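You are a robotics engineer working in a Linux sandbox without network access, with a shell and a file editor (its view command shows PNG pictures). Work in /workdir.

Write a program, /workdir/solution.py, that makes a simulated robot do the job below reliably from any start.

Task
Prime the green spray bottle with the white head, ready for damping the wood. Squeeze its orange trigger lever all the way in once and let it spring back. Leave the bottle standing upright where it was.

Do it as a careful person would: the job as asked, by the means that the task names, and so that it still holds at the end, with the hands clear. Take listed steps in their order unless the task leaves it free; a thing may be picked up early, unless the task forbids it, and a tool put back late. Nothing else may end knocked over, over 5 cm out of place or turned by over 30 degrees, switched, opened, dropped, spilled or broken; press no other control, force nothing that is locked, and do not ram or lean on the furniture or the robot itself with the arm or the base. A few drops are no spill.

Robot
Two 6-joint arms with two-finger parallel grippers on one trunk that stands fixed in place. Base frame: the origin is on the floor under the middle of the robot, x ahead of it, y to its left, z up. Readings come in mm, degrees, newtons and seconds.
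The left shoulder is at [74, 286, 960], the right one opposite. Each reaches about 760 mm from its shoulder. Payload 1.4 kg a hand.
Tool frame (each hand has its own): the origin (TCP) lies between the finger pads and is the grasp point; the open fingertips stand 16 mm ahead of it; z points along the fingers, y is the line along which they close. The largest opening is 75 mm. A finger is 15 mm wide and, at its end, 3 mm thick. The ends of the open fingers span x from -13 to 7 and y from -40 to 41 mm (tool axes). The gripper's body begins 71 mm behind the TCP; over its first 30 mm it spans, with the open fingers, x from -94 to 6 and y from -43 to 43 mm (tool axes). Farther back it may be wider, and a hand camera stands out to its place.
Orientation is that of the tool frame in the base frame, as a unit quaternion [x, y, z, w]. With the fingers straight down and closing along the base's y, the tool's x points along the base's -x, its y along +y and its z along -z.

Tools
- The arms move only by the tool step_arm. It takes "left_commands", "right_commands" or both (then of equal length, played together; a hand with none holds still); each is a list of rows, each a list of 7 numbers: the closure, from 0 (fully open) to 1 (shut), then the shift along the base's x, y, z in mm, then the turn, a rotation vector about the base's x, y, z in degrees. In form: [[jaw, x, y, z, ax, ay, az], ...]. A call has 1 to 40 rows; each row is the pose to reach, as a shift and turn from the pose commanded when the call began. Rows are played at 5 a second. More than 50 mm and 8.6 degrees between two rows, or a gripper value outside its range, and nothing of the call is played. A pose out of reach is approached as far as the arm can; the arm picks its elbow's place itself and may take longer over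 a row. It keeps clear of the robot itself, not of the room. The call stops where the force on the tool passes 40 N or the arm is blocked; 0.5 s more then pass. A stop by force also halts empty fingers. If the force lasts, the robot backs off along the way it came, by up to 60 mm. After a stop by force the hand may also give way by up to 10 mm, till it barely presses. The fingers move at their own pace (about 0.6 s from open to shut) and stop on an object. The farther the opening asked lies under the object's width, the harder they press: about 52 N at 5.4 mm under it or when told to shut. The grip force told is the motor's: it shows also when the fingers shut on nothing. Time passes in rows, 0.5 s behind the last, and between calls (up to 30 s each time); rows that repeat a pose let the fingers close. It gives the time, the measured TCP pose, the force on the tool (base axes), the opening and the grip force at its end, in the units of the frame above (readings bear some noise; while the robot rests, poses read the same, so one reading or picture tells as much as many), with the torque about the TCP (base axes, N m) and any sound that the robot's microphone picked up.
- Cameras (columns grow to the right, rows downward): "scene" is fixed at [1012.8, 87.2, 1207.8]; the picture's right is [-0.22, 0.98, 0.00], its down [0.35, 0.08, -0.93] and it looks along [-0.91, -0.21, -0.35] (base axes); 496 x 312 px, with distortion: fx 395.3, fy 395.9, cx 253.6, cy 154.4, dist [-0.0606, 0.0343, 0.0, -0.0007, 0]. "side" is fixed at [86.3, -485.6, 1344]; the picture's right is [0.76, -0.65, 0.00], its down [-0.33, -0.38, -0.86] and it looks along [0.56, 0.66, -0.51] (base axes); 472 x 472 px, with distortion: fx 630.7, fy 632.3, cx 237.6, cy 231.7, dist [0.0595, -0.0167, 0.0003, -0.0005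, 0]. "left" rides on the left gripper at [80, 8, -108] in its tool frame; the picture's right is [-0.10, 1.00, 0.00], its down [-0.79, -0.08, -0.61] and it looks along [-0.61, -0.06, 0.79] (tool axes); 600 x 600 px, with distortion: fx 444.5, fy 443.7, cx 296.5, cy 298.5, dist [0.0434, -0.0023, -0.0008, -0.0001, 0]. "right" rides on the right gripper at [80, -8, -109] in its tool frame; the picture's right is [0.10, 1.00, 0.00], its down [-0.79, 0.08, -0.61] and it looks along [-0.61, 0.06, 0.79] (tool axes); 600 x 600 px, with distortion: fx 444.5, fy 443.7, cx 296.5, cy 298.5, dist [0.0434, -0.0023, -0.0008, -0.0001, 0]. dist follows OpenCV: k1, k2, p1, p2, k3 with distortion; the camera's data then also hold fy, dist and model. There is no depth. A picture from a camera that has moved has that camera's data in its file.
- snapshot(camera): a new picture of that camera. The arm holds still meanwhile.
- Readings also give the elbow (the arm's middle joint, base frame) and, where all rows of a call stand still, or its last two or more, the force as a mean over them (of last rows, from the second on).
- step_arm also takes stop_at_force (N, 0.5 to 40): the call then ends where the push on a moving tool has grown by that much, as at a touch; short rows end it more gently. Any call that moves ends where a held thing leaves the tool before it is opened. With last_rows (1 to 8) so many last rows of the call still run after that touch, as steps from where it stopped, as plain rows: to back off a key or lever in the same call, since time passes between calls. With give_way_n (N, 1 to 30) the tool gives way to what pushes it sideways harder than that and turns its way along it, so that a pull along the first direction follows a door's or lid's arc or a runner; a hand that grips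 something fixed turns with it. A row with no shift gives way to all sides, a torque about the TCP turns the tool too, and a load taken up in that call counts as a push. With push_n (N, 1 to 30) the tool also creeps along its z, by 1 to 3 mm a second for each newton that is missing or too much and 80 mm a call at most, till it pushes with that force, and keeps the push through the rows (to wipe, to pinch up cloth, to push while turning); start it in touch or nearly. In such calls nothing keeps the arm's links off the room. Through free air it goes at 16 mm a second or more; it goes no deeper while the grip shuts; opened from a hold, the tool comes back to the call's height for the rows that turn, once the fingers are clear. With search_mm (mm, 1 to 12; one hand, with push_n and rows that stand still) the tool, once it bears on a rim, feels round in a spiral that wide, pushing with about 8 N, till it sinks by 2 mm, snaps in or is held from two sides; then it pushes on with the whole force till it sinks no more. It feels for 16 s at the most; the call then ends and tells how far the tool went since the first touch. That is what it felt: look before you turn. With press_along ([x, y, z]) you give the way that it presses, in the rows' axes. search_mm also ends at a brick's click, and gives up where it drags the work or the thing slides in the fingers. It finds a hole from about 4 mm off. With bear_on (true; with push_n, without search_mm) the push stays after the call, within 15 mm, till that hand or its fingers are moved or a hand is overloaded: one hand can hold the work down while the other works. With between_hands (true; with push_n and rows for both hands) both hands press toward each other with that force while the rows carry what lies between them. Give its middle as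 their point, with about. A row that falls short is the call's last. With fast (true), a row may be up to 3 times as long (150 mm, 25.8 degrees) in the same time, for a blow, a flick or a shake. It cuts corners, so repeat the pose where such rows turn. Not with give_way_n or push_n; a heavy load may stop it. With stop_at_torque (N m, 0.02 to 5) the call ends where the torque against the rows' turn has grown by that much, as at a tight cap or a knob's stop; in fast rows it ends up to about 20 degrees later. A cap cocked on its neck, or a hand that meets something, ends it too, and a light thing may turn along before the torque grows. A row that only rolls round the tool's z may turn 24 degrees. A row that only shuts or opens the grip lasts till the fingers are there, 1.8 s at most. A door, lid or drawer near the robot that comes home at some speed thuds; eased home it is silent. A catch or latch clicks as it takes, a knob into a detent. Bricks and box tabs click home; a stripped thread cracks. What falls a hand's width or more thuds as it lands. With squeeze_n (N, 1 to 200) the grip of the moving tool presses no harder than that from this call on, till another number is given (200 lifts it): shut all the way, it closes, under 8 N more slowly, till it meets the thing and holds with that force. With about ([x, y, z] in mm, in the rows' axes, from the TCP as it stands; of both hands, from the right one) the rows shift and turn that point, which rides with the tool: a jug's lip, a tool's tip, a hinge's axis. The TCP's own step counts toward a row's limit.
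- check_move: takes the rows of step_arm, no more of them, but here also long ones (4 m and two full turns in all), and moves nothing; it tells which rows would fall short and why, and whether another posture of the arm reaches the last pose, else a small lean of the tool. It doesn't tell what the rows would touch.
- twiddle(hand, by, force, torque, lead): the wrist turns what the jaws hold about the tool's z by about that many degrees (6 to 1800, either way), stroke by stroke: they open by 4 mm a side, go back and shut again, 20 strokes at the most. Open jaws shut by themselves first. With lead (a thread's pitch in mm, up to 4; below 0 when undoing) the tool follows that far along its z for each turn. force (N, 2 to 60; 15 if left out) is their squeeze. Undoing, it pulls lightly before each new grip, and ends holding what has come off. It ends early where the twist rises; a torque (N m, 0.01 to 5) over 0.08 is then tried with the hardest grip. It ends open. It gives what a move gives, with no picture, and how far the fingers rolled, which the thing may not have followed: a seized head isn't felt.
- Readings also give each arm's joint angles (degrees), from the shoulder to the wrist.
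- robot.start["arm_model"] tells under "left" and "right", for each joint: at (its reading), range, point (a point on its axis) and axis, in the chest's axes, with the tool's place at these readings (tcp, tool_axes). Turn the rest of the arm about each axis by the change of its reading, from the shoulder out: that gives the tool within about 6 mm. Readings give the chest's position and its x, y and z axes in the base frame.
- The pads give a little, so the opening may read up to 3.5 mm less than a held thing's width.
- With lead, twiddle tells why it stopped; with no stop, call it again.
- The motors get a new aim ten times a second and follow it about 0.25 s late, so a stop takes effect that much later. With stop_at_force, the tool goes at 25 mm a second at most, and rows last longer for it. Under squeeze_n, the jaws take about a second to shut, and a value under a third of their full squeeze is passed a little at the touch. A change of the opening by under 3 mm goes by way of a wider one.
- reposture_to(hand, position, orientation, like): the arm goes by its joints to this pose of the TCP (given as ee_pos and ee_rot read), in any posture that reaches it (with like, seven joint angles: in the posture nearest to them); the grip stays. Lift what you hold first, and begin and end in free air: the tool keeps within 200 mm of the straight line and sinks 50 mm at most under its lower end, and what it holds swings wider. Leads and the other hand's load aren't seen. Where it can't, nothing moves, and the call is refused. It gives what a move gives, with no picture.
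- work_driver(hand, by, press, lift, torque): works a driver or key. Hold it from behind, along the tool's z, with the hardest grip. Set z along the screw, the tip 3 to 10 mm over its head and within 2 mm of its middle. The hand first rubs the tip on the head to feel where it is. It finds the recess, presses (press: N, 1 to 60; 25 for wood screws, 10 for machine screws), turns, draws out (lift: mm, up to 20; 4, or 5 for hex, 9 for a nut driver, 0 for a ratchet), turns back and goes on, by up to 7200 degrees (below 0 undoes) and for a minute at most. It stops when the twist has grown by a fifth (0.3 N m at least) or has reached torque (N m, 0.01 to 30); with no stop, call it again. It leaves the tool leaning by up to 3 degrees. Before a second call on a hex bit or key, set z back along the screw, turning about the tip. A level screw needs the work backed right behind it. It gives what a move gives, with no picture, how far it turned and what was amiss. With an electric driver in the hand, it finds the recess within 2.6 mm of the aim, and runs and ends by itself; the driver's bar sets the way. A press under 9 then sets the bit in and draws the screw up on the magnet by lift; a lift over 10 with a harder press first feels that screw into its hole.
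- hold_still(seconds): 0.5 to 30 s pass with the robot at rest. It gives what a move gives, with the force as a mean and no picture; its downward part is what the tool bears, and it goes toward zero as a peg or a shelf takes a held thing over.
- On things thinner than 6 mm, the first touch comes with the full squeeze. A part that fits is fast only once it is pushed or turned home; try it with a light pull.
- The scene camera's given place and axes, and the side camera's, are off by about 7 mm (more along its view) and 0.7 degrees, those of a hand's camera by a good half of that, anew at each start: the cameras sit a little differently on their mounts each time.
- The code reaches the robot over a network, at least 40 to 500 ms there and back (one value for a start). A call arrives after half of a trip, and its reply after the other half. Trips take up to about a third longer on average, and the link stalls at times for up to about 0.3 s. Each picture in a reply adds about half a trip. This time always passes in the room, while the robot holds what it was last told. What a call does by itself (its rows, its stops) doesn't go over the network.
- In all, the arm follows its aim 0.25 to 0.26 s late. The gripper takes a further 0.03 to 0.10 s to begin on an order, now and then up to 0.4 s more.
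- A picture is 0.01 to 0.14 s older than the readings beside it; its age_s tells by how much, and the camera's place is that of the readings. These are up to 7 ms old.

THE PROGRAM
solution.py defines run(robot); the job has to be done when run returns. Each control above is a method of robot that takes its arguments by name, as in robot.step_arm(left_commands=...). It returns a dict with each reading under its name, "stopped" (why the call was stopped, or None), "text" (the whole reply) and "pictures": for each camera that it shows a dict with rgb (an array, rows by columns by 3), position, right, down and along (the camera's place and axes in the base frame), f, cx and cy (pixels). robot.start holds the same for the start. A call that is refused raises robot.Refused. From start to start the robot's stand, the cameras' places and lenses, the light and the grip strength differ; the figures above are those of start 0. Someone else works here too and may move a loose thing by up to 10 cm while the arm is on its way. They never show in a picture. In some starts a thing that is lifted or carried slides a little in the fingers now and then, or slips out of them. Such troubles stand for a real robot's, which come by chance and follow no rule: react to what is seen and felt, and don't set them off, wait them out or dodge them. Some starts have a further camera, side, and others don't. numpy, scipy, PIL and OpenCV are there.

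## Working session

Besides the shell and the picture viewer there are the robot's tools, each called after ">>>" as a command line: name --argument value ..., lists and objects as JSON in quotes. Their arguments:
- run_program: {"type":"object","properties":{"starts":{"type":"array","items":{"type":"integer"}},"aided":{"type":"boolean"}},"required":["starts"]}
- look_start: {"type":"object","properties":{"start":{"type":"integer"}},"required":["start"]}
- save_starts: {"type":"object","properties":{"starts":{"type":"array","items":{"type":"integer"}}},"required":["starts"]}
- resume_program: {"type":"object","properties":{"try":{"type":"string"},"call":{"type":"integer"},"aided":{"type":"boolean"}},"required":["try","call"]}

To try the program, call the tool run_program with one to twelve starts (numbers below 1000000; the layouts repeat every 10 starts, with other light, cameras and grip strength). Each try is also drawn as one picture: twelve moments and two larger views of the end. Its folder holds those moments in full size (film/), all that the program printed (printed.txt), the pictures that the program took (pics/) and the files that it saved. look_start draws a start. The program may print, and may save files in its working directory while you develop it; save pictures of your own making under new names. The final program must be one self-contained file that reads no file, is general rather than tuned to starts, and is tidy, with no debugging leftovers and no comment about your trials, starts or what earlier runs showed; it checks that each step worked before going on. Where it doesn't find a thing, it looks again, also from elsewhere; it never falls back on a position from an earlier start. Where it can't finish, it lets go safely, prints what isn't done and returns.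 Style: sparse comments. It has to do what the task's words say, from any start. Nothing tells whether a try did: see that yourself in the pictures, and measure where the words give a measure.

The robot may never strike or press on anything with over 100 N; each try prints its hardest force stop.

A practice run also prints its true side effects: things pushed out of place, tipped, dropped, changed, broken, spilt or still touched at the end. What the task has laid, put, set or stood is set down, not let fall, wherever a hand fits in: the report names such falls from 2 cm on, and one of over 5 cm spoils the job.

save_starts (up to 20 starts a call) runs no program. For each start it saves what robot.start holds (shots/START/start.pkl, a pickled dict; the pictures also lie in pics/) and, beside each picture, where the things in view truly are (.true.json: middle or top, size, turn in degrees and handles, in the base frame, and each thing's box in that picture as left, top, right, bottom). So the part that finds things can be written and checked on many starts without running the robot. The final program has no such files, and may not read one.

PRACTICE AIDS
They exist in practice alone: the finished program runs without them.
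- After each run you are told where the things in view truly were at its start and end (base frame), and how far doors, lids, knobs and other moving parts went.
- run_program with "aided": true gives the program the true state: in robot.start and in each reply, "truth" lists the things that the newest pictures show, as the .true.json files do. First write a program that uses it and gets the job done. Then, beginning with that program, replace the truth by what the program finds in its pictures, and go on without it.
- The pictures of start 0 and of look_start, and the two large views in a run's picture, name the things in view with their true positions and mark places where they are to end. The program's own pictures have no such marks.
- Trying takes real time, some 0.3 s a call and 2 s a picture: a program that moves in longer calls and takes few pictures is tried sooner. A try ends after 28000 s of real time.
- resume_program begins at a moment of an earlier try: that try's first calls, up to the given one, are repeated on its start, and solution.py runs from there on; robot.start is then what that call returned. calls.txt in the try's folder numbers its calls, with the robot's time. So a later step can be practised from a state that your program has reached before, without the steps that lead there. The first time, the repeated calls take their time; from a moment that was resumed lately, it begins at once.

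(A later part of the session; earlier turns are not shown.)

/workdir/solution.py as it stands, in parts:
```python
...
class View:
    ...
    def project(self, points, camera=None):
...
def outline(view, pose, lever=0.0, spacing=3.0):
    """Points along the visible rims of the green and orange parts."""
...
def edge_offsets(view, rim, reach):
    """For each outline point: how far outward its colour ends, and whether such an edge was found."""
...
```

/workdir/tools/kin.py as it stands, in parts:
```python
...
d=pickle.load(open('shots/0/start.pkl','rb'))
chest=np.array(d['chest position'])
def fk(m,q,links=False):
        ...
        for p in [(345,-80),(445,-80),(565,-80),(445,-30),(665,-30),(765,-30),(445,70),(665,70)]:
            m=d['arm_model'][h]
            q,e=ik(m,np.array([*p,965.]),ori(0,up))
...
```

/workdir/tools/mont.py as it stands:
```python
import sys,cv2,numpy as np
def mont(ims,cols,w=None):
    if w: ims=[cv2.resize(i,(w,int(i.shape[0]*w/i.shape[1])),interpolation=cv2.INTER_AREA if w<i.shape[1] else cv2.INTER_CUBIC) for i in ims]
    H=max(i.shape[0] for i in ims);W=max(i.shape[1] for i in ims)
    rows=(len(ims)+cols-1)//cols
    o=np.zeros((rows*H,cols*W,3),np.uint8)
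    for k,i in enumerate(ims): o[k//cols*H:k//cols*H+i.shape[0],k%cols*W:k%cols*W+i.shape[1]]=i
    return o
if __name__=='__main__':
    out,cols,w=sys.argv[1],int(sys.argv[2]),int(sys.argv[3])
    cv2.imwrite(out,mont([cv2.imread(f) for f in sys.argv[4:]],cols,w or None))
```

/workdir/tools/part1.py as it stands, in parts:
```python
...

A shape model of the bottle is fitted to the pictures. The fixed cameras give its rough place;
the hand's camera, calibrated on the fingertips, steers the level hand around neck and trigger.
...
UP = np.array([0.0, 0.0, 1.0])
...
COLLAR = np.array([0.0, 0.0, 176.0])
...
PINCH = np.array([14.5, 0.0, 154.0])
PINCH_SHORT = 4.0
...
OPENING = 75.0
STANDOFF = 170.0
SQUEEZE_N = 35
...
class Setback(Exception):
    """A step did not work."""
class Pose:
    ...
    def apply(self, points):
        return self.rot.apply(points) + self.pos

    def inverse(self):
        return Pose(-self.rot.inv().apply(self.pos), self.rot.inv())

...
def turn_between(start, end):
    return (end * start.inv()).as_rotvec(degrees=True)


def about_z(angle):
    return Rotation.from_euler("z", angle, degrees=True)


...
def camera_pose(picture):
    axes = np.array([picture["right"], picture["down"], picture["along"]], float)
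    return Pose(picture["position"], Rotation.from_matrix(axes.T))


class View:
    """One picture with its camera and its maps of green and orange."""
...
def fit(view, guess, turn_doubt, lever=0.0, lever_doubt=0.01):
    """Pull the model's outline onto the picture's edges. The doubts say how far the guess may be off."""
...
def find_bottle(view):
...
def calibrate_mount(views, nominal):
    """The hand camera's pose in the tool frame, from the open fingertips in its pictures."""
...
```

```bash
cd /workdir; cat > tools/part2.py <<'E'


# ---------------------------------------------------------------- moving

class Arm:
    def __init__(self, robot, side):
        self.robot, self.side = robot, side
        self.read(robot.start)
        self.home = self.pose
        self.shoulder = np.add(robot.start["chest position"], robot.start["arm_model"][side]["point"][0])
        picture = robot.start["pictures"][side]
        self.nominal_mount = self.pose.inverse() * camera_pose(picture)
        self.mount = None
        self.first_view = View(picture)

    def read(self, reply):
        self.pose = Pose(reply[self.side + "_ee_pos"], Rotation.from_quat(reply[self.side + "_ee_rot"]))
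        self.opening = reply[self.side + "_gripper_width"]
        self.grip = reply[self.side + "_grasp_force"]

    def play(self, rows, **options):
        rows = [[float(value) for value in row] for row in rows]
        reply = self.robot.step_arm(**{self.side + "_commands": rows}, **options)
        self.read(reply)
        print('   ', reply['time_s'], self.pose.pos, reply[self.side + '_joint angles'], reply[self.side + '_wrist_force'], self.opening, self.grip)
        if reply["stopped"]:
            raise Setback(f"the {self.side} arm was stopped: {reply['stopped']}")

    def move(self, target, stride=25.0):
        shift, turn = target.pos - self.pose.pos, turn_between(self.pose.rot, target.rot)
        count = min(int(max(np.linalg.norm(shift) / stride, np.linalg.norm(turn) / 5)) + 2, 39)
        shares = np.linspace(0, 1, count + 1)[1:]
        shares = (shares + (1 - np.cos(np.pi * shares)) / 2) / 2
        self.play([[0, *(share * shift), *(share * turn)] for share in [*shares, 1]])

    def set_jaws(self, openings, **options):
        self.play([[np.clip(1 - opening / OPENING, 0, 1), 0, 0, 0, 0, 0, 0] for opening in openings], **options)

    def back_off(self, distance):
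        self.move(self.pose * Pose([0, 0, -distance], Rotation.identity()), stride=15)

    def park(self):
        self.move(Pose([self.home.pos[0], self.shoulder[1], self.home.pos[2] + 20], self.home.rot))

    def view(self):
        picture = self.robot.snapshot(camera=self.side)["pictures"][self.side]
        tool = camera_pose(picture) * self.nominal_mount.inverse()
        if self.mount is None:
            self.mount = calibrate_mount([View(picture), self.first_view], self.nominal_mount)
        return View(picture, tool * self.mount, tool, self.opening)

    def look(self, last=None):
        view = self.view()
        sightings = [find_bottle(view), last and fit(view, last.pose, [2, 2, 2])]
        sightings = [seen for seen in sightings if seen and seen.match > 0.5]
        if not sightings:
            raise Setback("the hand's camera does not see the bottle")
        return max(sightings, key=lambda seen: seen.score)


def upright(pose):
    nozzle = pose.rot.apply([1, 0, 0])
    return Pose(pose.apply(COLLAR) - COLLAR, about_z(np.degrees(np.arctan2(nozzle[1], nozzle[0]))))


def pinch_pose(bottle, way, gap=0.0):
    """The level hand, coming along the bottle's y (way is 1 or -1), this far short of the pinch."""
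    ahead = np.array([0.0, way, 0.0])
    axes = Rotation.from_matrix(np.c_[-UP, np.cross(UP, ahead), ahead])
    return bottle * Pose(PINCH - (PINCH_SHORT + gap) * ahead, axes)


def choose_approach(arms, bottle):
    """The arm and the way in that bend the wrist least."""
    def straightness(choice):
        arm, way = choice
        hand = pinch_pose(bottle, way)
        reach = (hand.apply([0, 0, -200]) - arm.shoulder)[:2]
        return reach @ hand.rot.apply(UP)[:2] / np.linalg.norm(reach)
    return max(((arm, way) for arm in arms for way in (1, -1)), key=straightness)


def close_in(arm, way):
    """Steer the open fingers around neck and trigger, looking again after every step."""
    seen = None
    for _ in range(25):
        seen = arm.look(seen)
        goal = pinch_pose(seen.pose, way)
        height, side, depth = goal.inverse().apply(arm.pose.pos)
        gap, askew = -depth, np.linalg.norm(turn_between(arm.pose.rot, goal.rot))
        astray = max(abs(height), abs(side))
        print(f'gap {gap:.1f} up {-height:.1f} side {side:.1f} askew {askew:.1f} match {seen.match:.2f}', seen.pose.apply(COLLAR).round(1), seen.pose.rot.as_euler('zyx', degrees=True).round(1))
        if abs(gap) < 2 and astray < 2 and askew < 3:
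            return seen
        if gap < 45 and (astray > 10 or askew > 12):
            arm.back_off(70 - gap)
            continue
        if astray < 2.5 + 0.3 * max(gap - 25, 0) and askew < 3 + 0.1 * gap:
            gap = max(gap - np.clip(0.45 * gap, 17, 45), 0)
        arm.move(pinch_pose(seen.pose, way, max(gap, 0)), stride=np.clip(gap / 4, 6, 20))
    raise Setback("the fingers did not get around the trigger")


def run(robot):
    arms = [Arm(robot, "left"), Arm(robot, "right")]
    bottle = upright(find_bottle(View(robot.start["pictures"]["scene"])).pose)
    arm, way = choose_approach(arms, bottle)
    for other in arms:
        if other is not arm:
            other.park()
    arm.move(pinch_pose(bottle, way, STANDOFF))
    seen = close_in(arm, way)
    robot.snapshot(camera='scene')

    def report(tag, guess):
        view = arm.view()
        s = fit(view, seen.pose, [2, 2, 2], guess, 15)
        print(tag, arm.opening, arm.grip, s and (round(s.lever, 1), round(s.match, 2), (s.pose.apply(COLLAR) - seen.pose.apply(COLLAR)).round(1), turn_between(seen.pose.rot, s.pose.rot).round(1)))
    report('before', 0)
    for opening, guess in ((64, 0), (60, 6), (56, 14)):
        arm.set_jaws([opening] * 2, squeeze_n=SQUEEZE_N)
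        report(opening, guess)
    arm.set_jaws([52, 48, 0, 0], squeeze_n=SQUEEZE_N)
    report('shut', 19)
    robot.snapshot(camera='scene')
    arm.set_jaws(list(np.arange(arm.opening + 3, OPENING, 4)) + [OPENING] * 2)
    report('open', 0)
    arm.back_off(120)
E
cat tools/part1.py tools/part2.py > solution.py
```

```text
(no output)
```

>>> run_program --starts '[0]'

```text
start 0: the program crashed; ended at 54 s after 25 calls; force stops 0; side effects: mister is still touched; picture: runs/003_start0/film.png
truly, at the start (base frame, mm): water spray bottle trigger middle [565.0, -61.0, 980.0], turned to -0.0 degrees (shut 0.0, open 20.0); water spray bottle middle [565.0, -92.0, 912.0], turned -90.0 degrees
truly, at the end (base frame, mm): water spray bottle trigger middle [564.0, -62.0, 980.0], turned to -0.0 degrees (shut 0.0, open 20.0); water spray bottle middle [565.0, -92.0, 912.0], turned -88.0 degrees; right long clamp screw handle middle [806.0, -177.0, 852.0], turned to -0.0 degrees (shut -3024.0, open 1080.0); left long clamp screw handle middle [801.0, 132.0, 852.0], turned to 0.0 degrees (shut -3888.0, open 216.0); right long clamp sliding jaw middle [865.0, -242.0, 853.0], slid to 871.4 (shut 68.0, open 1000.0); pine scrap middle [740.0, -380.0, 809.0], turned -20.0 degrees; near cross clamp middle [949.0, -325.0, 837.0], turned -90.0 degrees; left long clamp clutch tab middle [839.0, 167.0, 853.0], turned to -0.0 degrees (shut 0.0, open 9.0); left long clamp sliding jaw middle [854.0, 184.0, 853.0], slid to 876.5 (shut 68.0, open 1000.0); left long clamp swivel pad middle [908.0, 126.0, 852.0], slid to 0.0 (shut -27.0, open 2.0); near cross clamp sliding jaw middle [929.0, -279.0, 837.0], slid to 458.2 (shut 68.0, open 1000.0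)
truly, parts that move: water spray bottle trigger turns from 0 (shut) to 20 (open) degrees: -0 at the start, -0 to -0 on the way, -0 at the end; right long clamp screw handle turns from -3024 (shut) to 1080 (open) degrees: -0 at the start, -0 to -0 on the way, -0 at the end; left long clamp screw handle turns from -3888 (shut) to 216 (open) degrees: 0 at the start, 0 to 0 on the way, 0 at the end; right long clamp sliding jaw slides from 68 (shut) to 1000 (open) mm: 871.4 at the start, 871.4 to 871.4 on the way, 871.4 at the end; left long clamp clutch tab turns from 0 (shut) to 9 (open) degrees: -0 at the start, -0 to -0 on the way, -0 at the end; left long clamp sliding jaw slides from 68 (shut) to 1000 (open) mm: 876.5 at the start, 876.5 to 876.5 on the way, 876.5 at the end; left long clamp swivel pad slides from -27 (shut) to 2 (open) mm: 0 at the start, 0 to 0 on the way, 0 at the end; near cross clamp sliding jaw slides from 68 (shut) to 1000 (open) mm: 458.2 at the start, 458.2 to 458.2 on the way, 458.2 at the end
 935.3] [43.8, 18.9, 0.0, 145.6, -71.4, 133.5, -0.3] [-2.9, -0.8, 3.0] 75.1 0.0
gap 130.8 up 14.1 side -4.3 askew 5.5 match 0.78 [ 577.3 -103.3  948.7] [89.5 -2.4  0.4]
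    18.2 [487.6 -86.9 922. ] [39.4, 30.9, 0.0, 137.8, -80.9, 129.6, -1.2] [-2.1, -1.0, 2.0] 75.1 0.0
gap 88.8 up -9.4 side 5.6 askew 5.1 match 0.60 [ 582.5 -101.1  950.5] [93.6  1.8 -0. ]
    22.4 [528.3 -89.9 923.7] [33.5, 30.5, 0.0, 130.6, -69.2, 120.3, 0.5] [-0.4, 0.2, -2.0] 75.1 0.1
gap 49.4 up -9.7 side 0.5 askew 1.3 match 0.52 [ 583.8 -101.4  953.1] [93.9  2.3  0.4]
    26.5 [551.3 -89.2 933.7] [31.3, 30.7, 0.0, 125.3, -63.4, 117.2, 1.6] [-0.7, -0.7, -0.8] 75.1 0.1
gap 26.5 up -0.1 side -0.6 askew 0.9 match 0.52 [ 583.4 -101.6  954.4] [93.4  2.2  0.9]
    30.4 [568.3 -85.8 941.6] [30.6, 32.3, 0.0, 120.9, -61.7, 117.2, 2.2] [-3.2, -1.2, 1.5] 75.1 0.0
gap 7.2 up 9.3 side 3.1 askew 7.9 match 0.52 [ 583.6 -101.3  952.7] [99.7  6.1  0.1]
    34.3 [570.1 -88.5 925.6] [27.7, 31.5, 0.0, 121.2, -56.3, 108.3, 3.1] [2.6, 3.1, -1.9] 75.1 0.1
gap 4.2 up -9.1 side -0.5 askew 7.6 match 0.65 [ 580.9 -102.1  956. ] [91.9  4.1 -0.2]
    38.2 [568.3 -90.9 934.6] [30.3, 31.3, 0.0, 120.0, -55.8, 117.9, 2.7] [-2.0, -2.3, 0.8] 75.1 0.0
gap 5.9 up -0.9 side -4.1 askew 4.5 match 0.57 [581.7 -99.8 956.4] [96.8  5.8 -0.9]
    41.9 [568.1 -84.5 930.5] [29.6, 31.1, 0.0, 120.0, -54.3, 113.2, 2.3] [1.1, 1.3, -1.7] 75.1 0.0
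gap 5.5 up -4.5 side 4.4 askew 2.4 match 0.64 [ 581.3 -102.4  956.1] [94.3  5.  -0.4]
    45.7 [569.4 -88.9 935.7] [29.6, 30.8, 0.0, 120.0, -54.9, 114.7, 2.3] [1.0, 0.4, -2.3] 75.1 0.0
gap 5.3 up 0.2 side -0.6 askew 1.7 match 0.51 [ 581.2 -102.1  956.7] [93.3  4.5 -0.5]
    49.3 [571.9 -89.4 937.6] [29.8, 31.2, 0.0, 119.3, -55.2, 116.2, 2.3] [-3.7, -2.3, 1.4] 75.1 0.0
gap 4.5 up 3.3 side -3.0 askew 2.9 match 0.55 [ 581.7 -100.8  955.8] [92.8  2.2  0.8]
    53.2 [574.7 -87.6 938.4] [30.4, 33.6, 0.0, 119.1, -61.0, 118.3, 1.9] [-1.7, -2.0, 0.9] 75.1 0.0
Traceback (most recent call last):
  File "solution.py", line 473, in run
    seen = close_in(arm, way)
  File "solution.py", line 448, in close_in
    seen = arm.look(seen)
  File "solution.py", line 418, in look
    raise Setback("the hand's camera does not see the bottle")
<run_path>.Setback: the hand's camera does not see the bottle
```

```bash
cd /workdir; head -12 runs/003_start0/printed.txt; ls runs/003_start0/pics | grep png; python3 tools/mont.py v/a.png 4 480 $(ls runs/003_start0/pics/*_right.png | tail -n +2)
```

```text
    4.6 [ 270.2  300.7 1016.3] [-0.2, -3.5, 0.0, 99.7, 83.8, 89.9, -0.3] [2.0, -0.7, 1.0] 75.1 0.1
    9.8 [401.3 -76.  960.6] [52.3, 12.5, 0.0, 149.0, -71.5, 143.2, 0.8] [0.3, 0.2, 1.9] 75.1 0.1
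mount [-1.4  1.7 -0.1 -0.1 -0.3 -0.7] 0.6
gap 172.1 up 22.4 side 13.6 askew 4.0 match 0.74 [ 577.5 -102.2  953.2] [90.7  2.5 -2. ]
    14.5 [443.  -91.8 935.3] [43.8, 18.9, 0.0, 145.6, -71.4, 133.5, -0.3] [-2.9, -0.8, 3.0] 75.1 0.0
gap 130.8 up 14.1 side -4.3 askew 5.5 match 0.78 [ 577.3 -103.3  948.7] [89.5 -2.4  0.4]
    18.2 [487.6 -86.9 922. ] [39.4, 30.9, 0.0, 137.8, -80.9, 129.6, -1.2] [-2.1, -1.0, 2.0] 75.1 0.0
gap 88.8 up -9.4 side 5.6 askew 5.1 match 0.60 [ 582.5 -101.1  950.5] [93.6  1.8 -0. ]
    22.4 [528.3 -89.9 923.7] [33.5, 30.5, 0.0, 130.6, -69.2, 120.3, 0.5] [-0.4, 0.2, -2.0] 75.1 0.1
gap 49.4 up -9.7 side 0.5 askew 1.3 match 0.52 [ 583.8 -101.4  953.1] [93.9  2.3  0.4]
    26.5 [551.3 -89.2 933.7] [31.3, 30.7, 0.0, 125.3, -63.4, 117.2, 1.6] [-0.7, -0.7, -0.8] 75.1 0.1
gap 26.5 up -0.1 side -0.6 askew 0.9 match 0.52 [ 583.4 -101.6  954.4] [93.4  2.2  0.9]
000_left.png
000_right.png
000_scene.png
000_side.png
004_right.png
006_right.png
009_right.png
011_right.png
014_right.png
016_right.png
019_right.png
021_right.png
024_right.png
026_right.png
029_right.png
031_right.png
```

View /workdir/v/a.png

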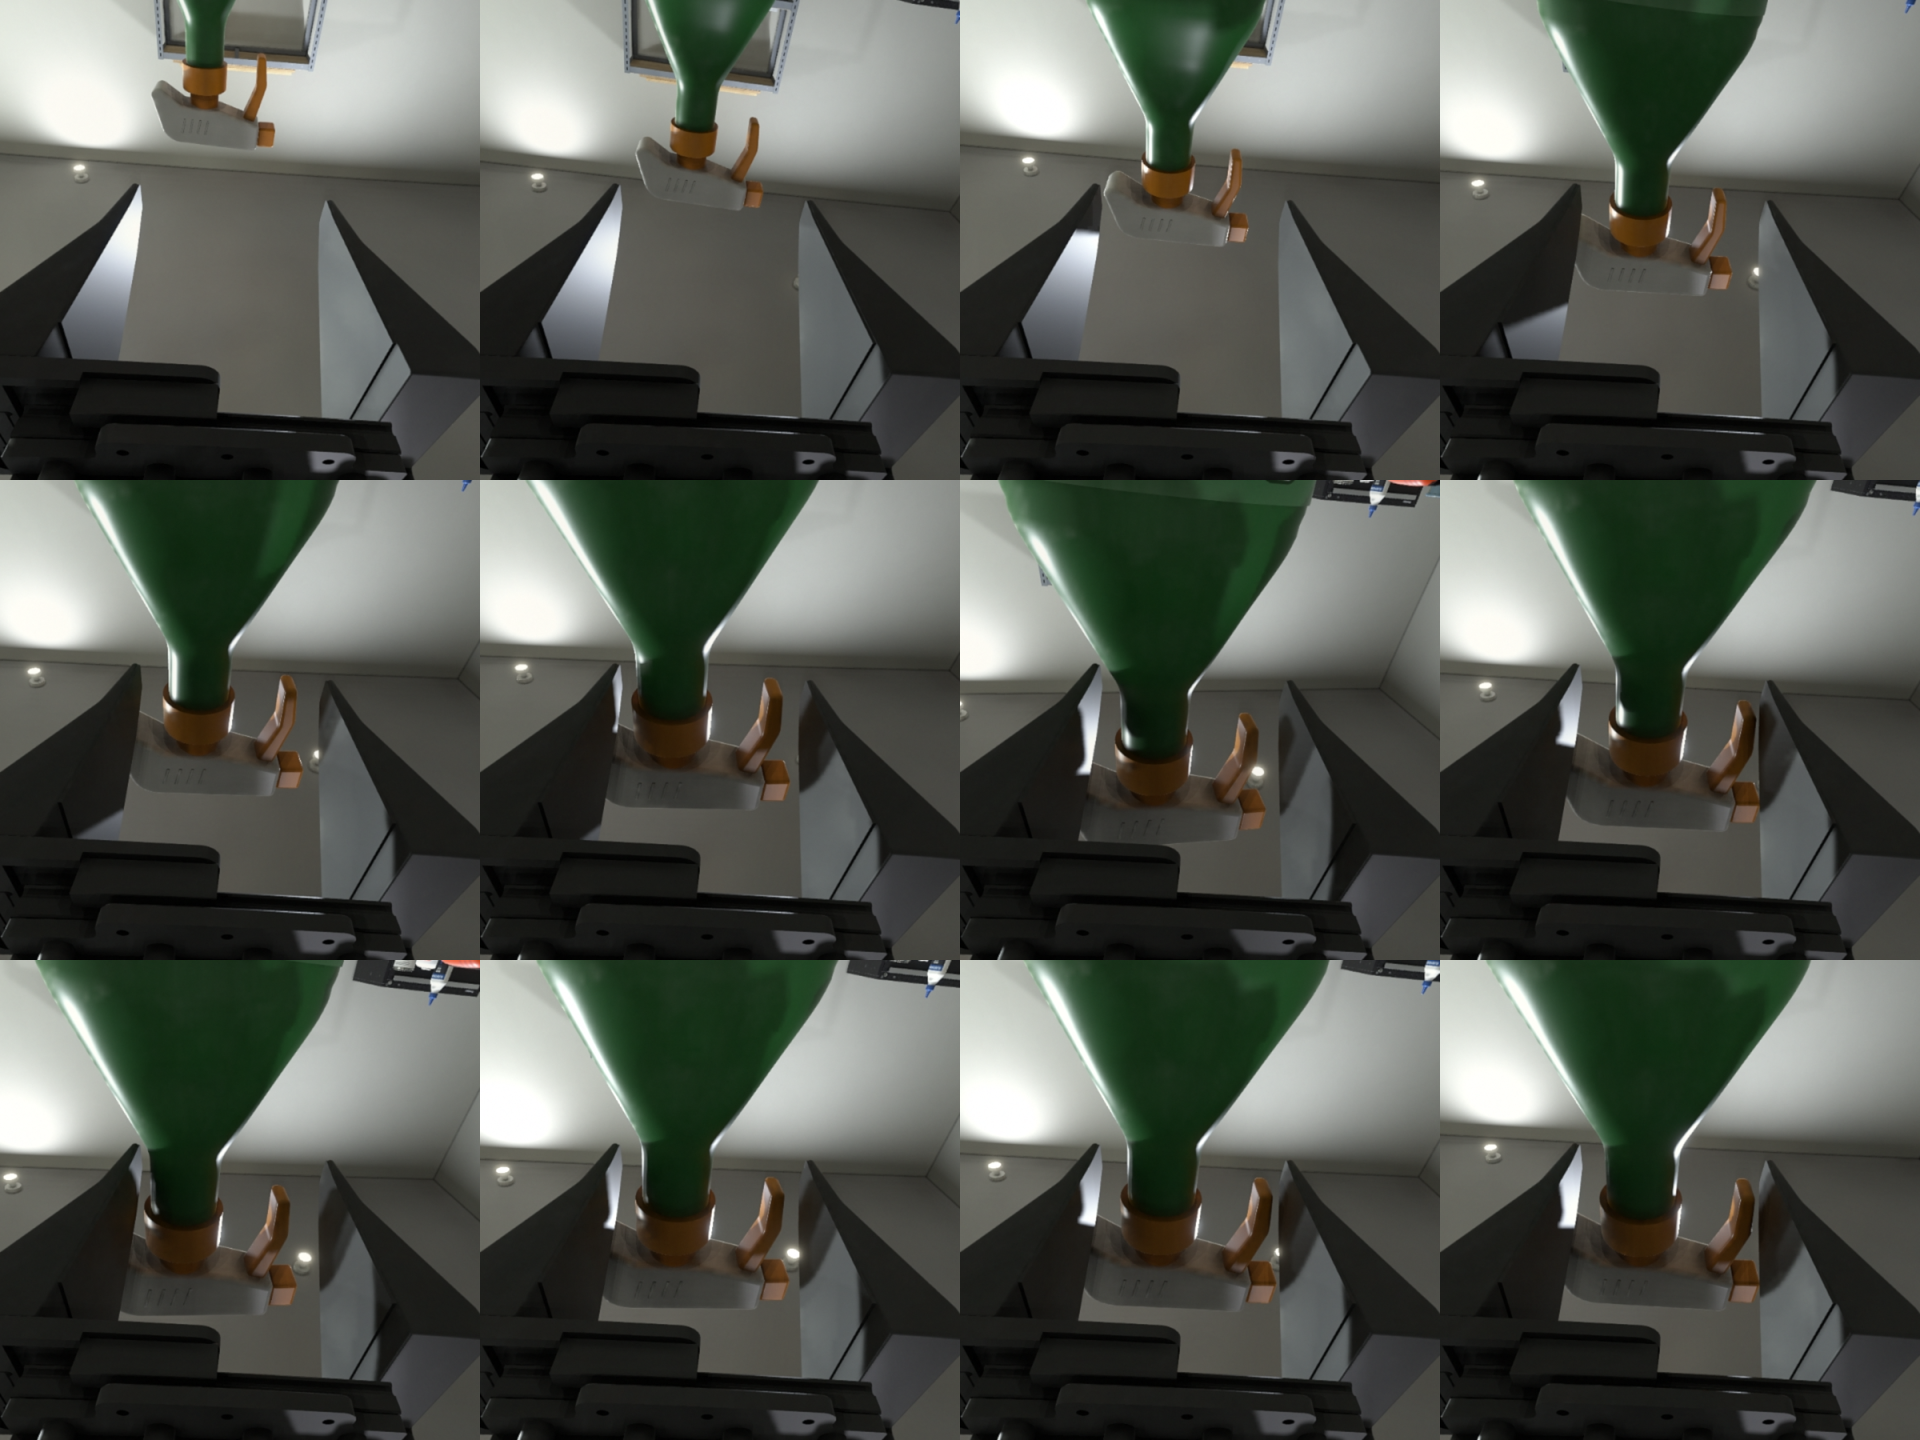

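```bash
cd /workdir; export OMP_NUM_THREADS=1 OPENBLAS_NUM_THREADS=1; cat > tools/replay.py <<'E'
import sys,pickle,json,time,glob,os,re;sys.path.insert(0,'.');sys.path.insert(0,'tools')
from solution import *
from mont import mont
np.set_printoptions(precision=1,suppress=True,linewidth=200)
def load(f):
    p=json.load(open(f[:-4]+'.json'));p['rgb']=cv2.imread(f)[...,::-1].copy();return p
NOM={'right':Pose([80,-8,-109],Rotation.from_matrix(np.array([[.102,.995,0],[-.787,.08,-.61],[-.609,.059,.791]]).T)),
     'left':Pose([80,8,-109],Rotation.from_matrix(np.array([[-.102,.995,0],[-.787,-.08,-.61],[-.609,-.059,.791]]).T))}
def views(run,side='right'):
    fs=sorted(glob.glob(f'{run}/pics/*_{side}.png'));ps=[load(f) for f in fs]
    m=calibrate_mount([View(ps[1]),View(ps[0])],NOM[side]);out=[]
    for p in ps[1:]:
        tool=camera_pose(p)*NOM[side].inverse();out.append(View(p,tool*m,tool))
    return out
def draw(v,s,box=None,size=640):
    rim=outline(v,s.pose,s.lever);e,ok=edge_offsets(v,rim,3)
    c,z=v.project(s.pose.apply([[15,0,180.]]));r=int(58*v.focal[0]/z[0]);x0,y0=c[0]-r;k=size/2/r
    M=np.array([[k,0,-x0*k],[0,k,-y0*k]])
    im=cv2.warpAffine((255*np.clip(v.image[...,::-1]/255,0,1)**.65).astype(np.uint8),M,(size,size),flags=cv2.INTER_CUBIC)
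    for q,o,d in zip(rim.pixels,ok,e): cv2.circle(im,tuple(int(round(t)) for t in (q-[x0,y0])*k),1,((255,0,0) if abs(d)<1.5 else (0,255,255)) if o else (0,0,255),-1)
    return im
def show(s): return 'NONE' if s is None else f"{s.pose.apply(COLLAR)} {s.pose.rot.as_euler('zyx',degrees=True)} lever {s.lever:.1f} sc {s.score} m {s.match:.2f}"
if __name__=='__main__':
    ims=[];last=None
    for v in views(sys.argv[1]):
        a=find_bottle(v);b=last and fit(v,last.pose,[2,2,2]);print(show(a),'|',show(b))
        last=max([s for s in(a,b) if s],key=lambda s:s.score);ims.append(draw(v,last))
    cv2.imwrite('v/a.png',mont([ims[int(i)] for i in sys.argv[2:]],3))
E
python3 tools/replay.py runs/003_start0 1 2 3 4 6 9
```

```text
mount [-1.3  1.1  0.  -0.2 -0.3 -0.2] 0.2
[ 577.6 -103.   952.7] [89.   1.3 -1.5] lever -0.0 sc 143.0 m 0.75 | NONE
[ 577.4 -104.4  948.1] [89.5 -2.3  0.9] lever 0.0 sc 168.0 m 0.78 | [ 576.2 -104.5  947.5] [89.9 -0.9  0.9] lever 0.0 sc 154.5 m 0.71
[ 583.  -102.3  950.4] [93.4  1.6  0.4] lever -0.0 sc 127.0 m 0.60 | [ 579.7 -102.6  949.9] [89.5 -0.5  0.8] lever -0.0 sc 106.5 m 0.54
NONE | [ 584.3 -102.7  952.7] [94.1  2.4  0.8] lever -0.0 sc 148.5 m 0.51
[ 583.4 -103.   953.3] [94.3  2.8  1.3] lever -0.0 sc 188.5 m 0.51 | [ 582.5 -103.1  952.7] [94.3  2.7  1.5] lever -0.0 sc 161.0 m 0.50
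[ 584.  -102.4  952.3] [99.7  6.   0.6] lever 0.0 sc 184.5 m 0.52 | [ 581.6 -103.   952.6] [93.8  3.   1.5] lever 0.0 sc 151.5 m 0.44
[ 580.8 -103.4  955.8] [-54.3   3.5  -0.1] lever 0.0 sc 234.0 m 0.54 | [ 587.1 -101.9  956.7] [96.9  4.   0.6] lever -0.0 sc 175.5 m 0.50
[ 582. -101.  956.] [97.   6.  -0.5] lever -0.0 sc 151.5 m 0.57 | [ 583.1 -101.4  956.4] [-55.1   5.9  -0.2] lever 0.0 sc 175.5 m 0.23
[ 581.5 -103.7  955.6] [94.  5.  0.] lever -0.0 sc 199.0 m 0.62 | [ 583.6 -103.8  955.6] [-54.5   6.4  -0.2] lever -0.0 sc 192.5 m 0.33
[ 582.4 -103.2  956.3] [95.   5.3 -0.3] lever -0.0 sc 160.0 m 0.55 | [ 583.9 -102.9  956. ] [93.8  2.4  1.1] lever -0.0 sc 223.0 m 0.47
[ 582.3 -102.   955.5] [93.   2.3  1.2] lever -0.0 sc 220.0 m 0.56 | [ 582.2 -102.   955.1] [93.5  2.6  1.2] lever 0.0 sc 178.5 m 0.43
NONE | [ 579.5 -101.3  954.6] [93.3  1.2  1.7] lever 0.0 sc 154.0 m 0.46
```

View /workdir/v/a.png

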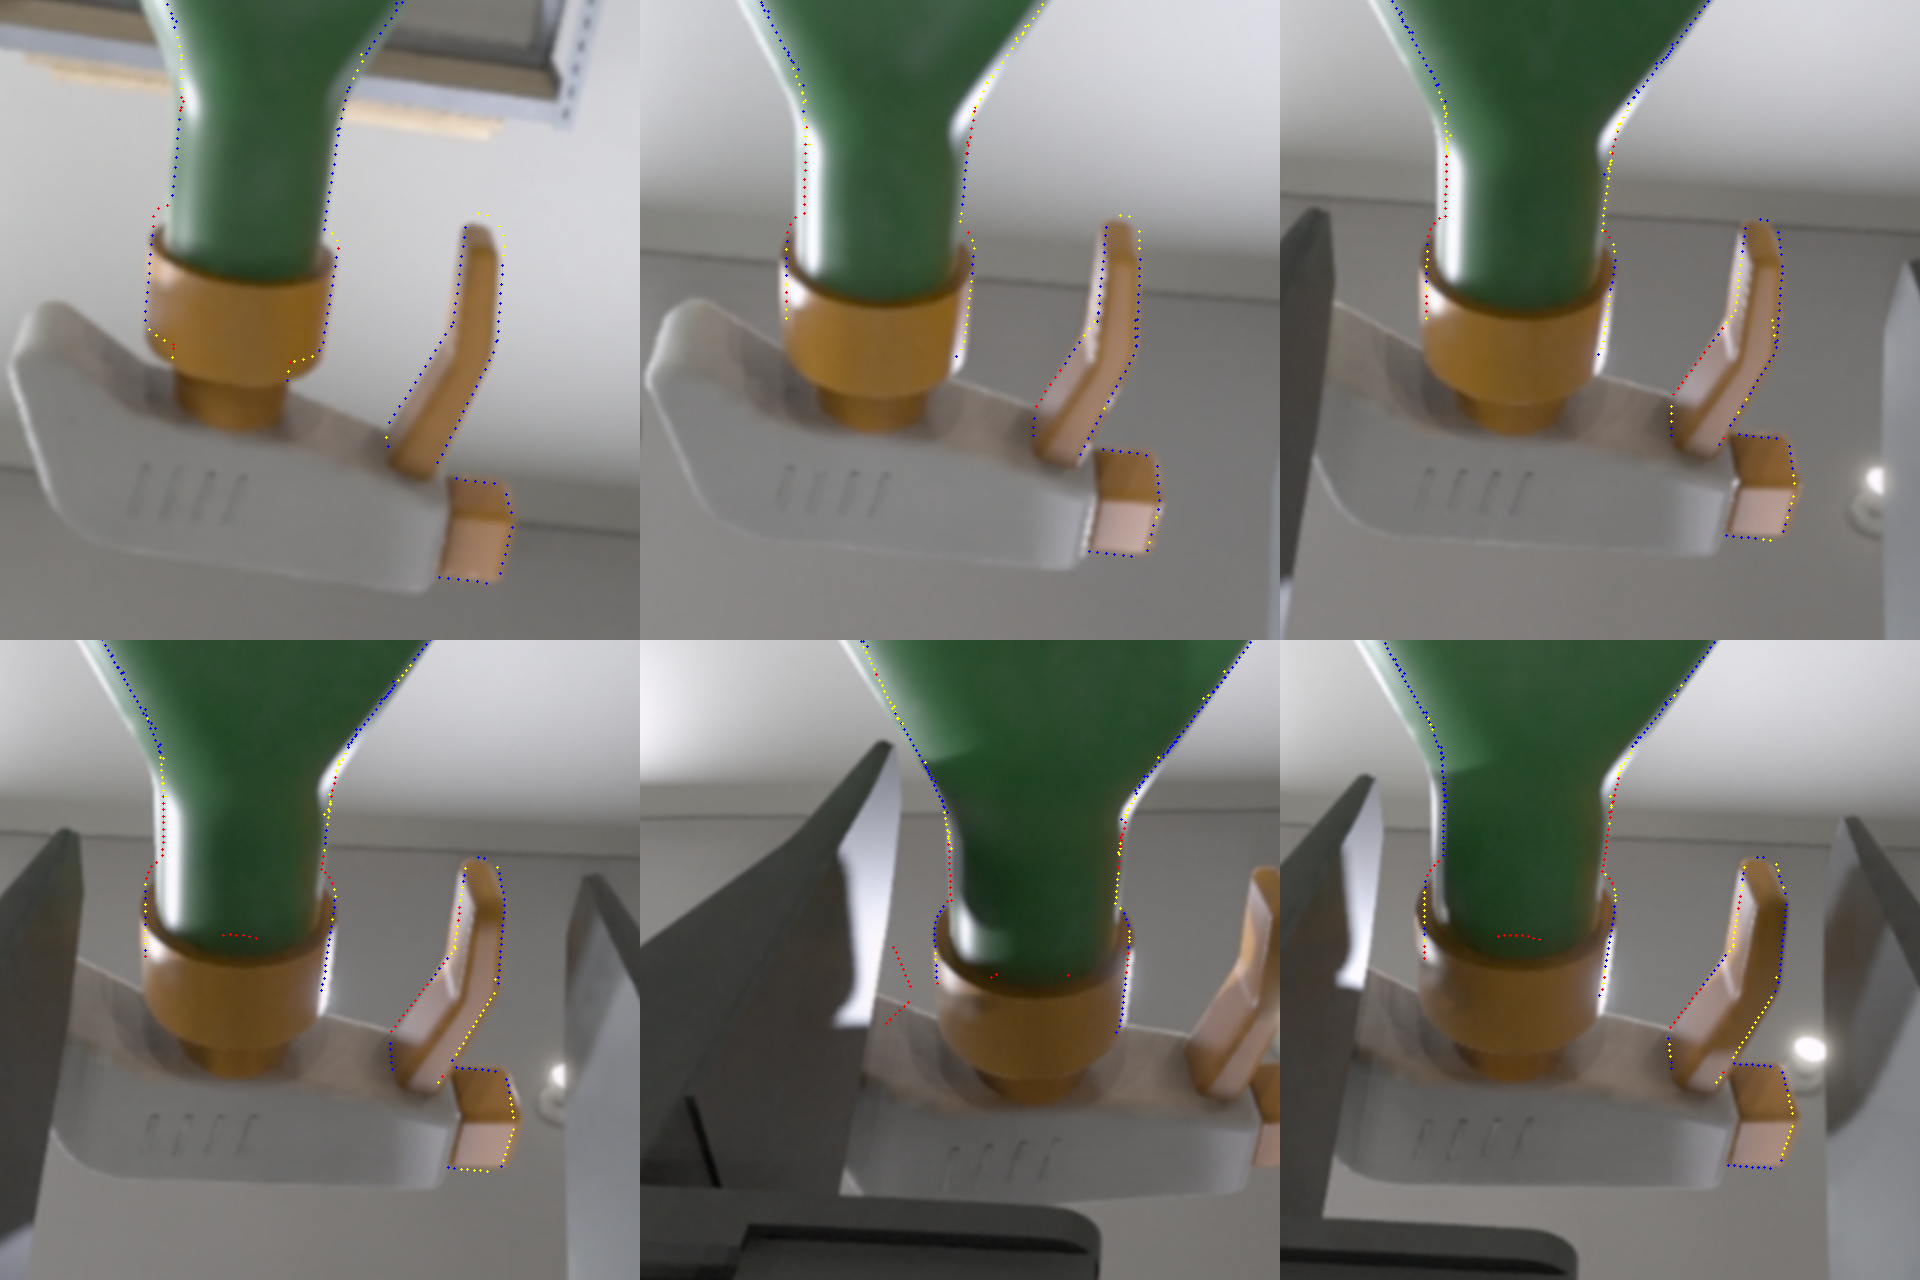

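```bash
cd /workdir; cat tools/part1.py > solution.py; cat >> solution.py <<'E'
import pickle
def jac(robot,side,q):
    m=robot.start['arm_model'][side];R=Rotation.identity();t=np.zeros(3);A=[];P=[]
    for a,p,q0,qi in zip(m['axis'],m['point'],m['at'],q):
        a=np.array(a);p=np.array(p)
        if not a.any(): continue
        A.append(R.apply(a));P.append(R.apply(p)+t)
        r=Rotation.from_rotvec(a*(qi-q0),degrees=True);t=t+R.apply(p-r.apply(p));R=R*r
    tcp=R.apply(m['tcp'])+t;A=np.array(A)
    return np.r_[np.radians(np.cross(A,tcp-np.array(P))).T,A.T]
def run(robot):
    np.set_printoptions(precision=2,suppress=True,linewidth=200)
    log=[]
    def go(side,d,n):
        return robot.step_arm(**{side+'_commands':[[0,*map(float,np.array(d)*min(k/n,1))] for k in range(1,n+2)]})
    s=robot.start
    go('left',[0,300-s['left_ee_pos'][1],20,0,0,0],10)
    r=go('right',[*(np.array([470,-90,1090])-s['right_ee_pos']),0,-90,0],18)
    def st(r): return np.array(r['right_ee_pos']),Rotation.from_quat(r['right_ee_rot']),np.array(r['right_joint angles'])
    for dq in [[2,2,2,4,4,4],[2,2,2,4,4,4],[-2,-2,-2,-4,-4,-4],[-2,-2,-2,-4,-4,-4],[2,2,2,4,4,4],[.5,.5,.5,1,1,1],[.3,.3,.3,.5,.5,.5],[-.5,-.5,-.5,-1,-1,-1],[-.5,-.5,-.5,-1,-1,-1],[-.5,-.5,-.5,-1,-1,-1],[2,-2,2,-4,4,-4],[-2,2,-2,4,-4,4]]:
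        p0,R0,q0=st(r);full=np.insert(np.array(dq,float),2,0);J=jac(robot,'right',q0+full/2)
        r=go('right',J@dq,4);p1,R1,q1=st(r)
        print(dq,'lost',np.array(dq)-np.delete(q1-q0,2),np.array(dq)-np.linalg.solve(J,np.r_[p1-p0,turn_between(R0,R1)]))
    r2=robot.hold_still(seconds=2);print(st(r2)[2]-st(r)[2],st(r2)[0]-st(r)[0],st(r)[2])
E
```

```text
(no output)
```

>>> run_program --starts '[1,4,7]' --aided true

```text
start 1: the program ran to its end; ended at 30 s after 15 calls; force stops 0; side effects: none; picture: runs/004_start1/film.png
truly, at the start (base frame, mm): water spray bottle trigger middle [665.0, -11.0, 980.0], turned to -0.0 degrees (shut 0.0, open 20.0); water spray bottle middle [665.0, -42.0, 912.0], turned -90.0 degrees
truly, at the end (base frame, mm): water spray bottle trigger middle [665.0, -11.0, 980.0], turned to -0.0 degrees (shut 0.0, open 20.0); water spray bottle middle [665.0, -42.0, 912.0], turned -90.0 degrees
truly, parts that move: water spray bottle trigger turns from 0 (shut) to 20 (open) degrees: -0 at the start, -0 to -0 on the way, -0 at the end
[2, 2, 2, 4, 4, 4] lost [ 0.  -0.2  0.1  0.9 -0.2  0.5] [-0.07 -0.27  0.08  0.9  -0.24  0.38]
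[2, 2, 2, 4, 4, 4] lost [-0.1 -0.2  0.2 -0.5 -0.1 -0.2] [-0.15 -0.18  0.34 -0.62 -0.23 -0.11]
[-2, -2, -2, -4, -4, -4] lost [-0.4 -0.5 -0.9 -0.7 -0.2 -0.4] [-0.41 -0.62 -0.9  -0.63 -0.2  -0.64]
[-2, -2, -2, -4, -4, -4] lost [ 0.1 -0.4  0.6  0.1 -0.1 -0.4] [ 0.06 -0.33  0.53  0.12 -0.01 -0.23]
[2, 2, 2, 4, 4, 4] lost [0.3 1.2 0.1 0.6 0.3 1. ] [0.39 1.08 0.26 0.44 0.33 0.78]
[0.5, 0.5, 0.5, 1, 1, 1] lost [ 0.   0.1 -0.2  0.3  0.3  0.3] [-0.    0.06 -0.09  0.12  0.25  0.27]
[0.3, 0.3, 0.3, 0.5, 0.5, 0.5] lost [-0.  -0.3  0.3 -0.5 -0.1 -0.4] [ 0.02 -0.27  0.14 -0.12 -0.02 -0.33]
[-0.5, -0.5, -0.5, -1, -1, -1] lost [-0.3 -0.5 -0.5 -0.6 -0.6 -0.9] [-0.27 -0.45 -0.45 -0.82 -0.62 -0.93]
[-0.5, -0.5, -0.5, -1, -1, -1] lost [-0.2 -0.4 -0.1  0.2  0.1  0.2] [-0.24 -0.56 -0.01  0.07 -0.03  0.11]
[-0.5, -0.5, -0.5, -1, -1, -1] lost [ 0.  -0.   0.1  0.4 -0.2  0.2] [-0.    0.09  0.06  0.42 -0.04  0.26]
[2, -2, 2, -4, 4, -4] lost [ 0.6  0.   0.7 -0.8  0.7 -0.3] [ 0.59 -0.07  0.74 -0.7   0.61 -0.3 ]
[-2, 2, -2, 4, -4, 4] lost [-0.3  1.1 -1.2  1.2 -0.2  0.5] [-0.35  1.11 -1.26  1.28 -0.21  0.63]
[0.  0.1 0.  0.  0.  0.  0. ] [0.1 0.  0.2] [ 41.9  -0.9   0.  128.2 -32.3 132.6   2.6]

start 4: the program ran to its end; ended at 29 s after 15 calls; force stops 0; side effects: none; picture: runs/004_start4/film.png
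truly, at the start (base frame, mm): water spray bottle trigger middle [665.0, -11.0, 980.0], turned to -0.0 degrees (shut 0.0, open 20.0); water spray bottle middle [665.0, -42.0, 912.0], turned -90.0 degrees
truly, at the end (base frame, mm): water spray bottle trigger middle [665.0, -11.0, 980.0], turned to -0.0 degrees (shut 0.0, open 20.0); water spray bottle middle [665.0, -42.0, 912.0], turned -90.0 degrees
truly, parts that move: water spray bottle trigger turns from 0 (shut) to 20 (open) degrees: -0 at the start, -0 to -0 on the way, -0 at the end
[2, 2, 2, 4, 4, 4] lost [ 0.  -0.1  0.   0.8  0.2  0.8] [ 0.01 -0.09 -0.13  1.11  0.07  0.72]
[2, 2, 2, 4, 4, 4] lost [ 0.  -0.3  0.2 -0.1  0.  -0.2] [ 0.02 -0.27  0.24 -0.3   0.02 -0.12]
[-2, -2, -2, -4, -4, -4] lost [-0.5 -0.7 -0.6 -1.4 -0.8 -0.8] [-0.51 -0.88 -0.51 -1.45 -0.83 -0.92]
[-2, -2, -2, -4, -4, -4] lost [ 0.2 -0.5  0.2  0.3  0.4 -0. ] [ 0.27 -0.36  0.16  0.22  0.59 -0.1 ]
[2, 2, 2, 4, 4, 4] lost [0.4 1.5 0.3 1.1 0.4 0.8] [0.4  1.26 0.54 0.92 0.35 0.72]
[0.5, 0.5, 0.5, 1, 1, 1] lost [ 0.   0.   0.2 -1.1  0.  -0.4] [ 0.05  0.12  0.09 -0.81  0.19 -0.38]
[0.3, 0.3, 0.3, 0.5, 0.5, 0.5] lost [-0.1  0.1 -0.1  0.5 -0.1  0. ] [-0.14  0.08  0.01  0.18 -0.29 -0.08]
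[-0.5, -0.5, -0.5, -1, -1, -1] lost [-0.2 -0.5 -0.5 -0.2 -0.4 -0.2] [-0.25 -0.69 -0.47 -0.05 -0.41 -0.15]
[-0.5, -0.5, -0.5, -1, -1, -1] lost [-0.1 -0.5  0.  -0.5  0.1 -0.5] [-0.06 -0.42 -0.02 -0.6   0.2  -0.57]
[-0.5, -0.5, -0.5, -1, -1, -1] lost [-0.1 -0.2 -0.2  0.  -0.2  0.3] [-0.05 -0.16 -0.26  0.2  -0.25  0.35]
[2, -2, 2, -4, 4, -4] lost [ 0.4 -0.1  0.9  0.3  0.6  0. ] [ 0.39 -0.02  0.83  0.24  0.75 -0.  ]
[-2, 2, -2, 4, -4, 4] lost [-0.1  1.  -1.1  1.  -0.2  0.5] [-0.18  0.96 -1.01  0.83 -0.36  0.55]
[ 0.   0.   0.   0.   0.   0.1 -0.1] [ 0.1 -0.1  0.1] [ 41.9  -0.8   0.  128.  -31.9 132.7   2.6]

start 7: the program ran to its end; ended at 32 s after 15 calls; force stops 0; side effects: none; picture: runs/004_start7/film.png
truly, at the start (base frame, mm): water spray bottle trigger middle [665.0, -11.0, 980.0], turned to -0.0 degrees (shut 0.0, open 20.0); water spray bottle middle [665.0, -42.0, 912.0], turned -90.0 degrees
truly, at the end (base frame, mm): water spray bottle trigger middle [665.0, -11.0, 980.0], turned to -0.0 degrees (shut 0.0, open 20.0); water spray bottle middle [665.0, -42.0, 912.0], turned -90.0 degrees
truly, parts that move: water spray bottle trigger turns from 0 (shut) to 20 (open) degrees: -0 at the start, -0 to -0 on the way, -0 at the end
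[2, 2, 2, 4, 4, 4] lost [ 0.8 -0.2  0.4  0.4  1.1  0.4] [ 0.75 -0.29  0.37  0.39  0.96  0.29]
[2, 2, 2, 4, 4, 4] lost [-0.3  0.5 -0.1 -0.2 -0.4 -0.1] [-0.26  0.42 -0.07 -0.07 -0.32  0.  ]
[-2, -2, -2, -4, -4, -4] lost [-0.2 -0.8 -1.  -1.1 -0.6 -0.4] [-0.22 -0.94 -1.01 -0.99 -0.52 -0.5 ]
[-2, -2, -2, -4, -4, -4] lost [-0.2 -0.5  0.   0.5 -0.4 -0.3] [-0.25 -0.42  0.08  0.43 -0.35 -0.32]
[2, 2, 2, 4, 4, 4] lost [0.3 1.4 0.5 1.2 0.6 0.9] [0.36 1.29 0.65 1.01 0.6  0.73]
[0.5, 0.5, 0.5, 1, 1, 1] lost [-0.1 -0.1  0.2 -0.9 -0.1 -0.3] [-0.08 -0.16  0.13 -0.82  0.04 -0.24]
[0.3, 0.3, 0.3, 0.5, 0.5, 0.5] lost [ 0.2 -0.2 -0.1  0.   0.1  0.1] [ 0.19 -0.14 -0.05 -0.15  0.14 -0.05]
[-0.5, -0.5, -0.5, -1, -1, -1] lost [-0.4 -0.5 -0.4 -0.1 -0.5 -0.3] [-0.35 -0.51 -0.43  0.04 -0.6  -0.19]
[-0.5, -0.5, -0.5, -1, -1, -1] lost [ 0.1 -0.4  0.1  0.1  0.4  0. ] [ 0.04 -0.35  0.03 -0.01  0.35  0.01]
[-0.5, -0.5, -0.5, -1, -1, -1] lost [-0.2  0.1 -0.3 -0.1 -0.2 -0.2] [-0.09  0.04 -0.22  0.05 -0.09 -0.24]
[2, -2, 2, -4, 4, -4] lost [ 0.6  0.   1.5 -1.   0.6 -0.2] [ 0.48  0.09  1.48 -1.23  0.59 -0.28]
[-2, 2, -2, 4, -4, 4] lost [-0.7  0.9 -1.4  1.1 -1.1  0.7] [-0.69  0.87 -1.38  1.31 -1.16  0.9 ]
[ 0.   0.   0.  -0.1  0.   0.   0. ] [0.1 0.  0.2] [ 42.4  -0.7   0.  128.3 -32.9 133.8   1.9]
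```

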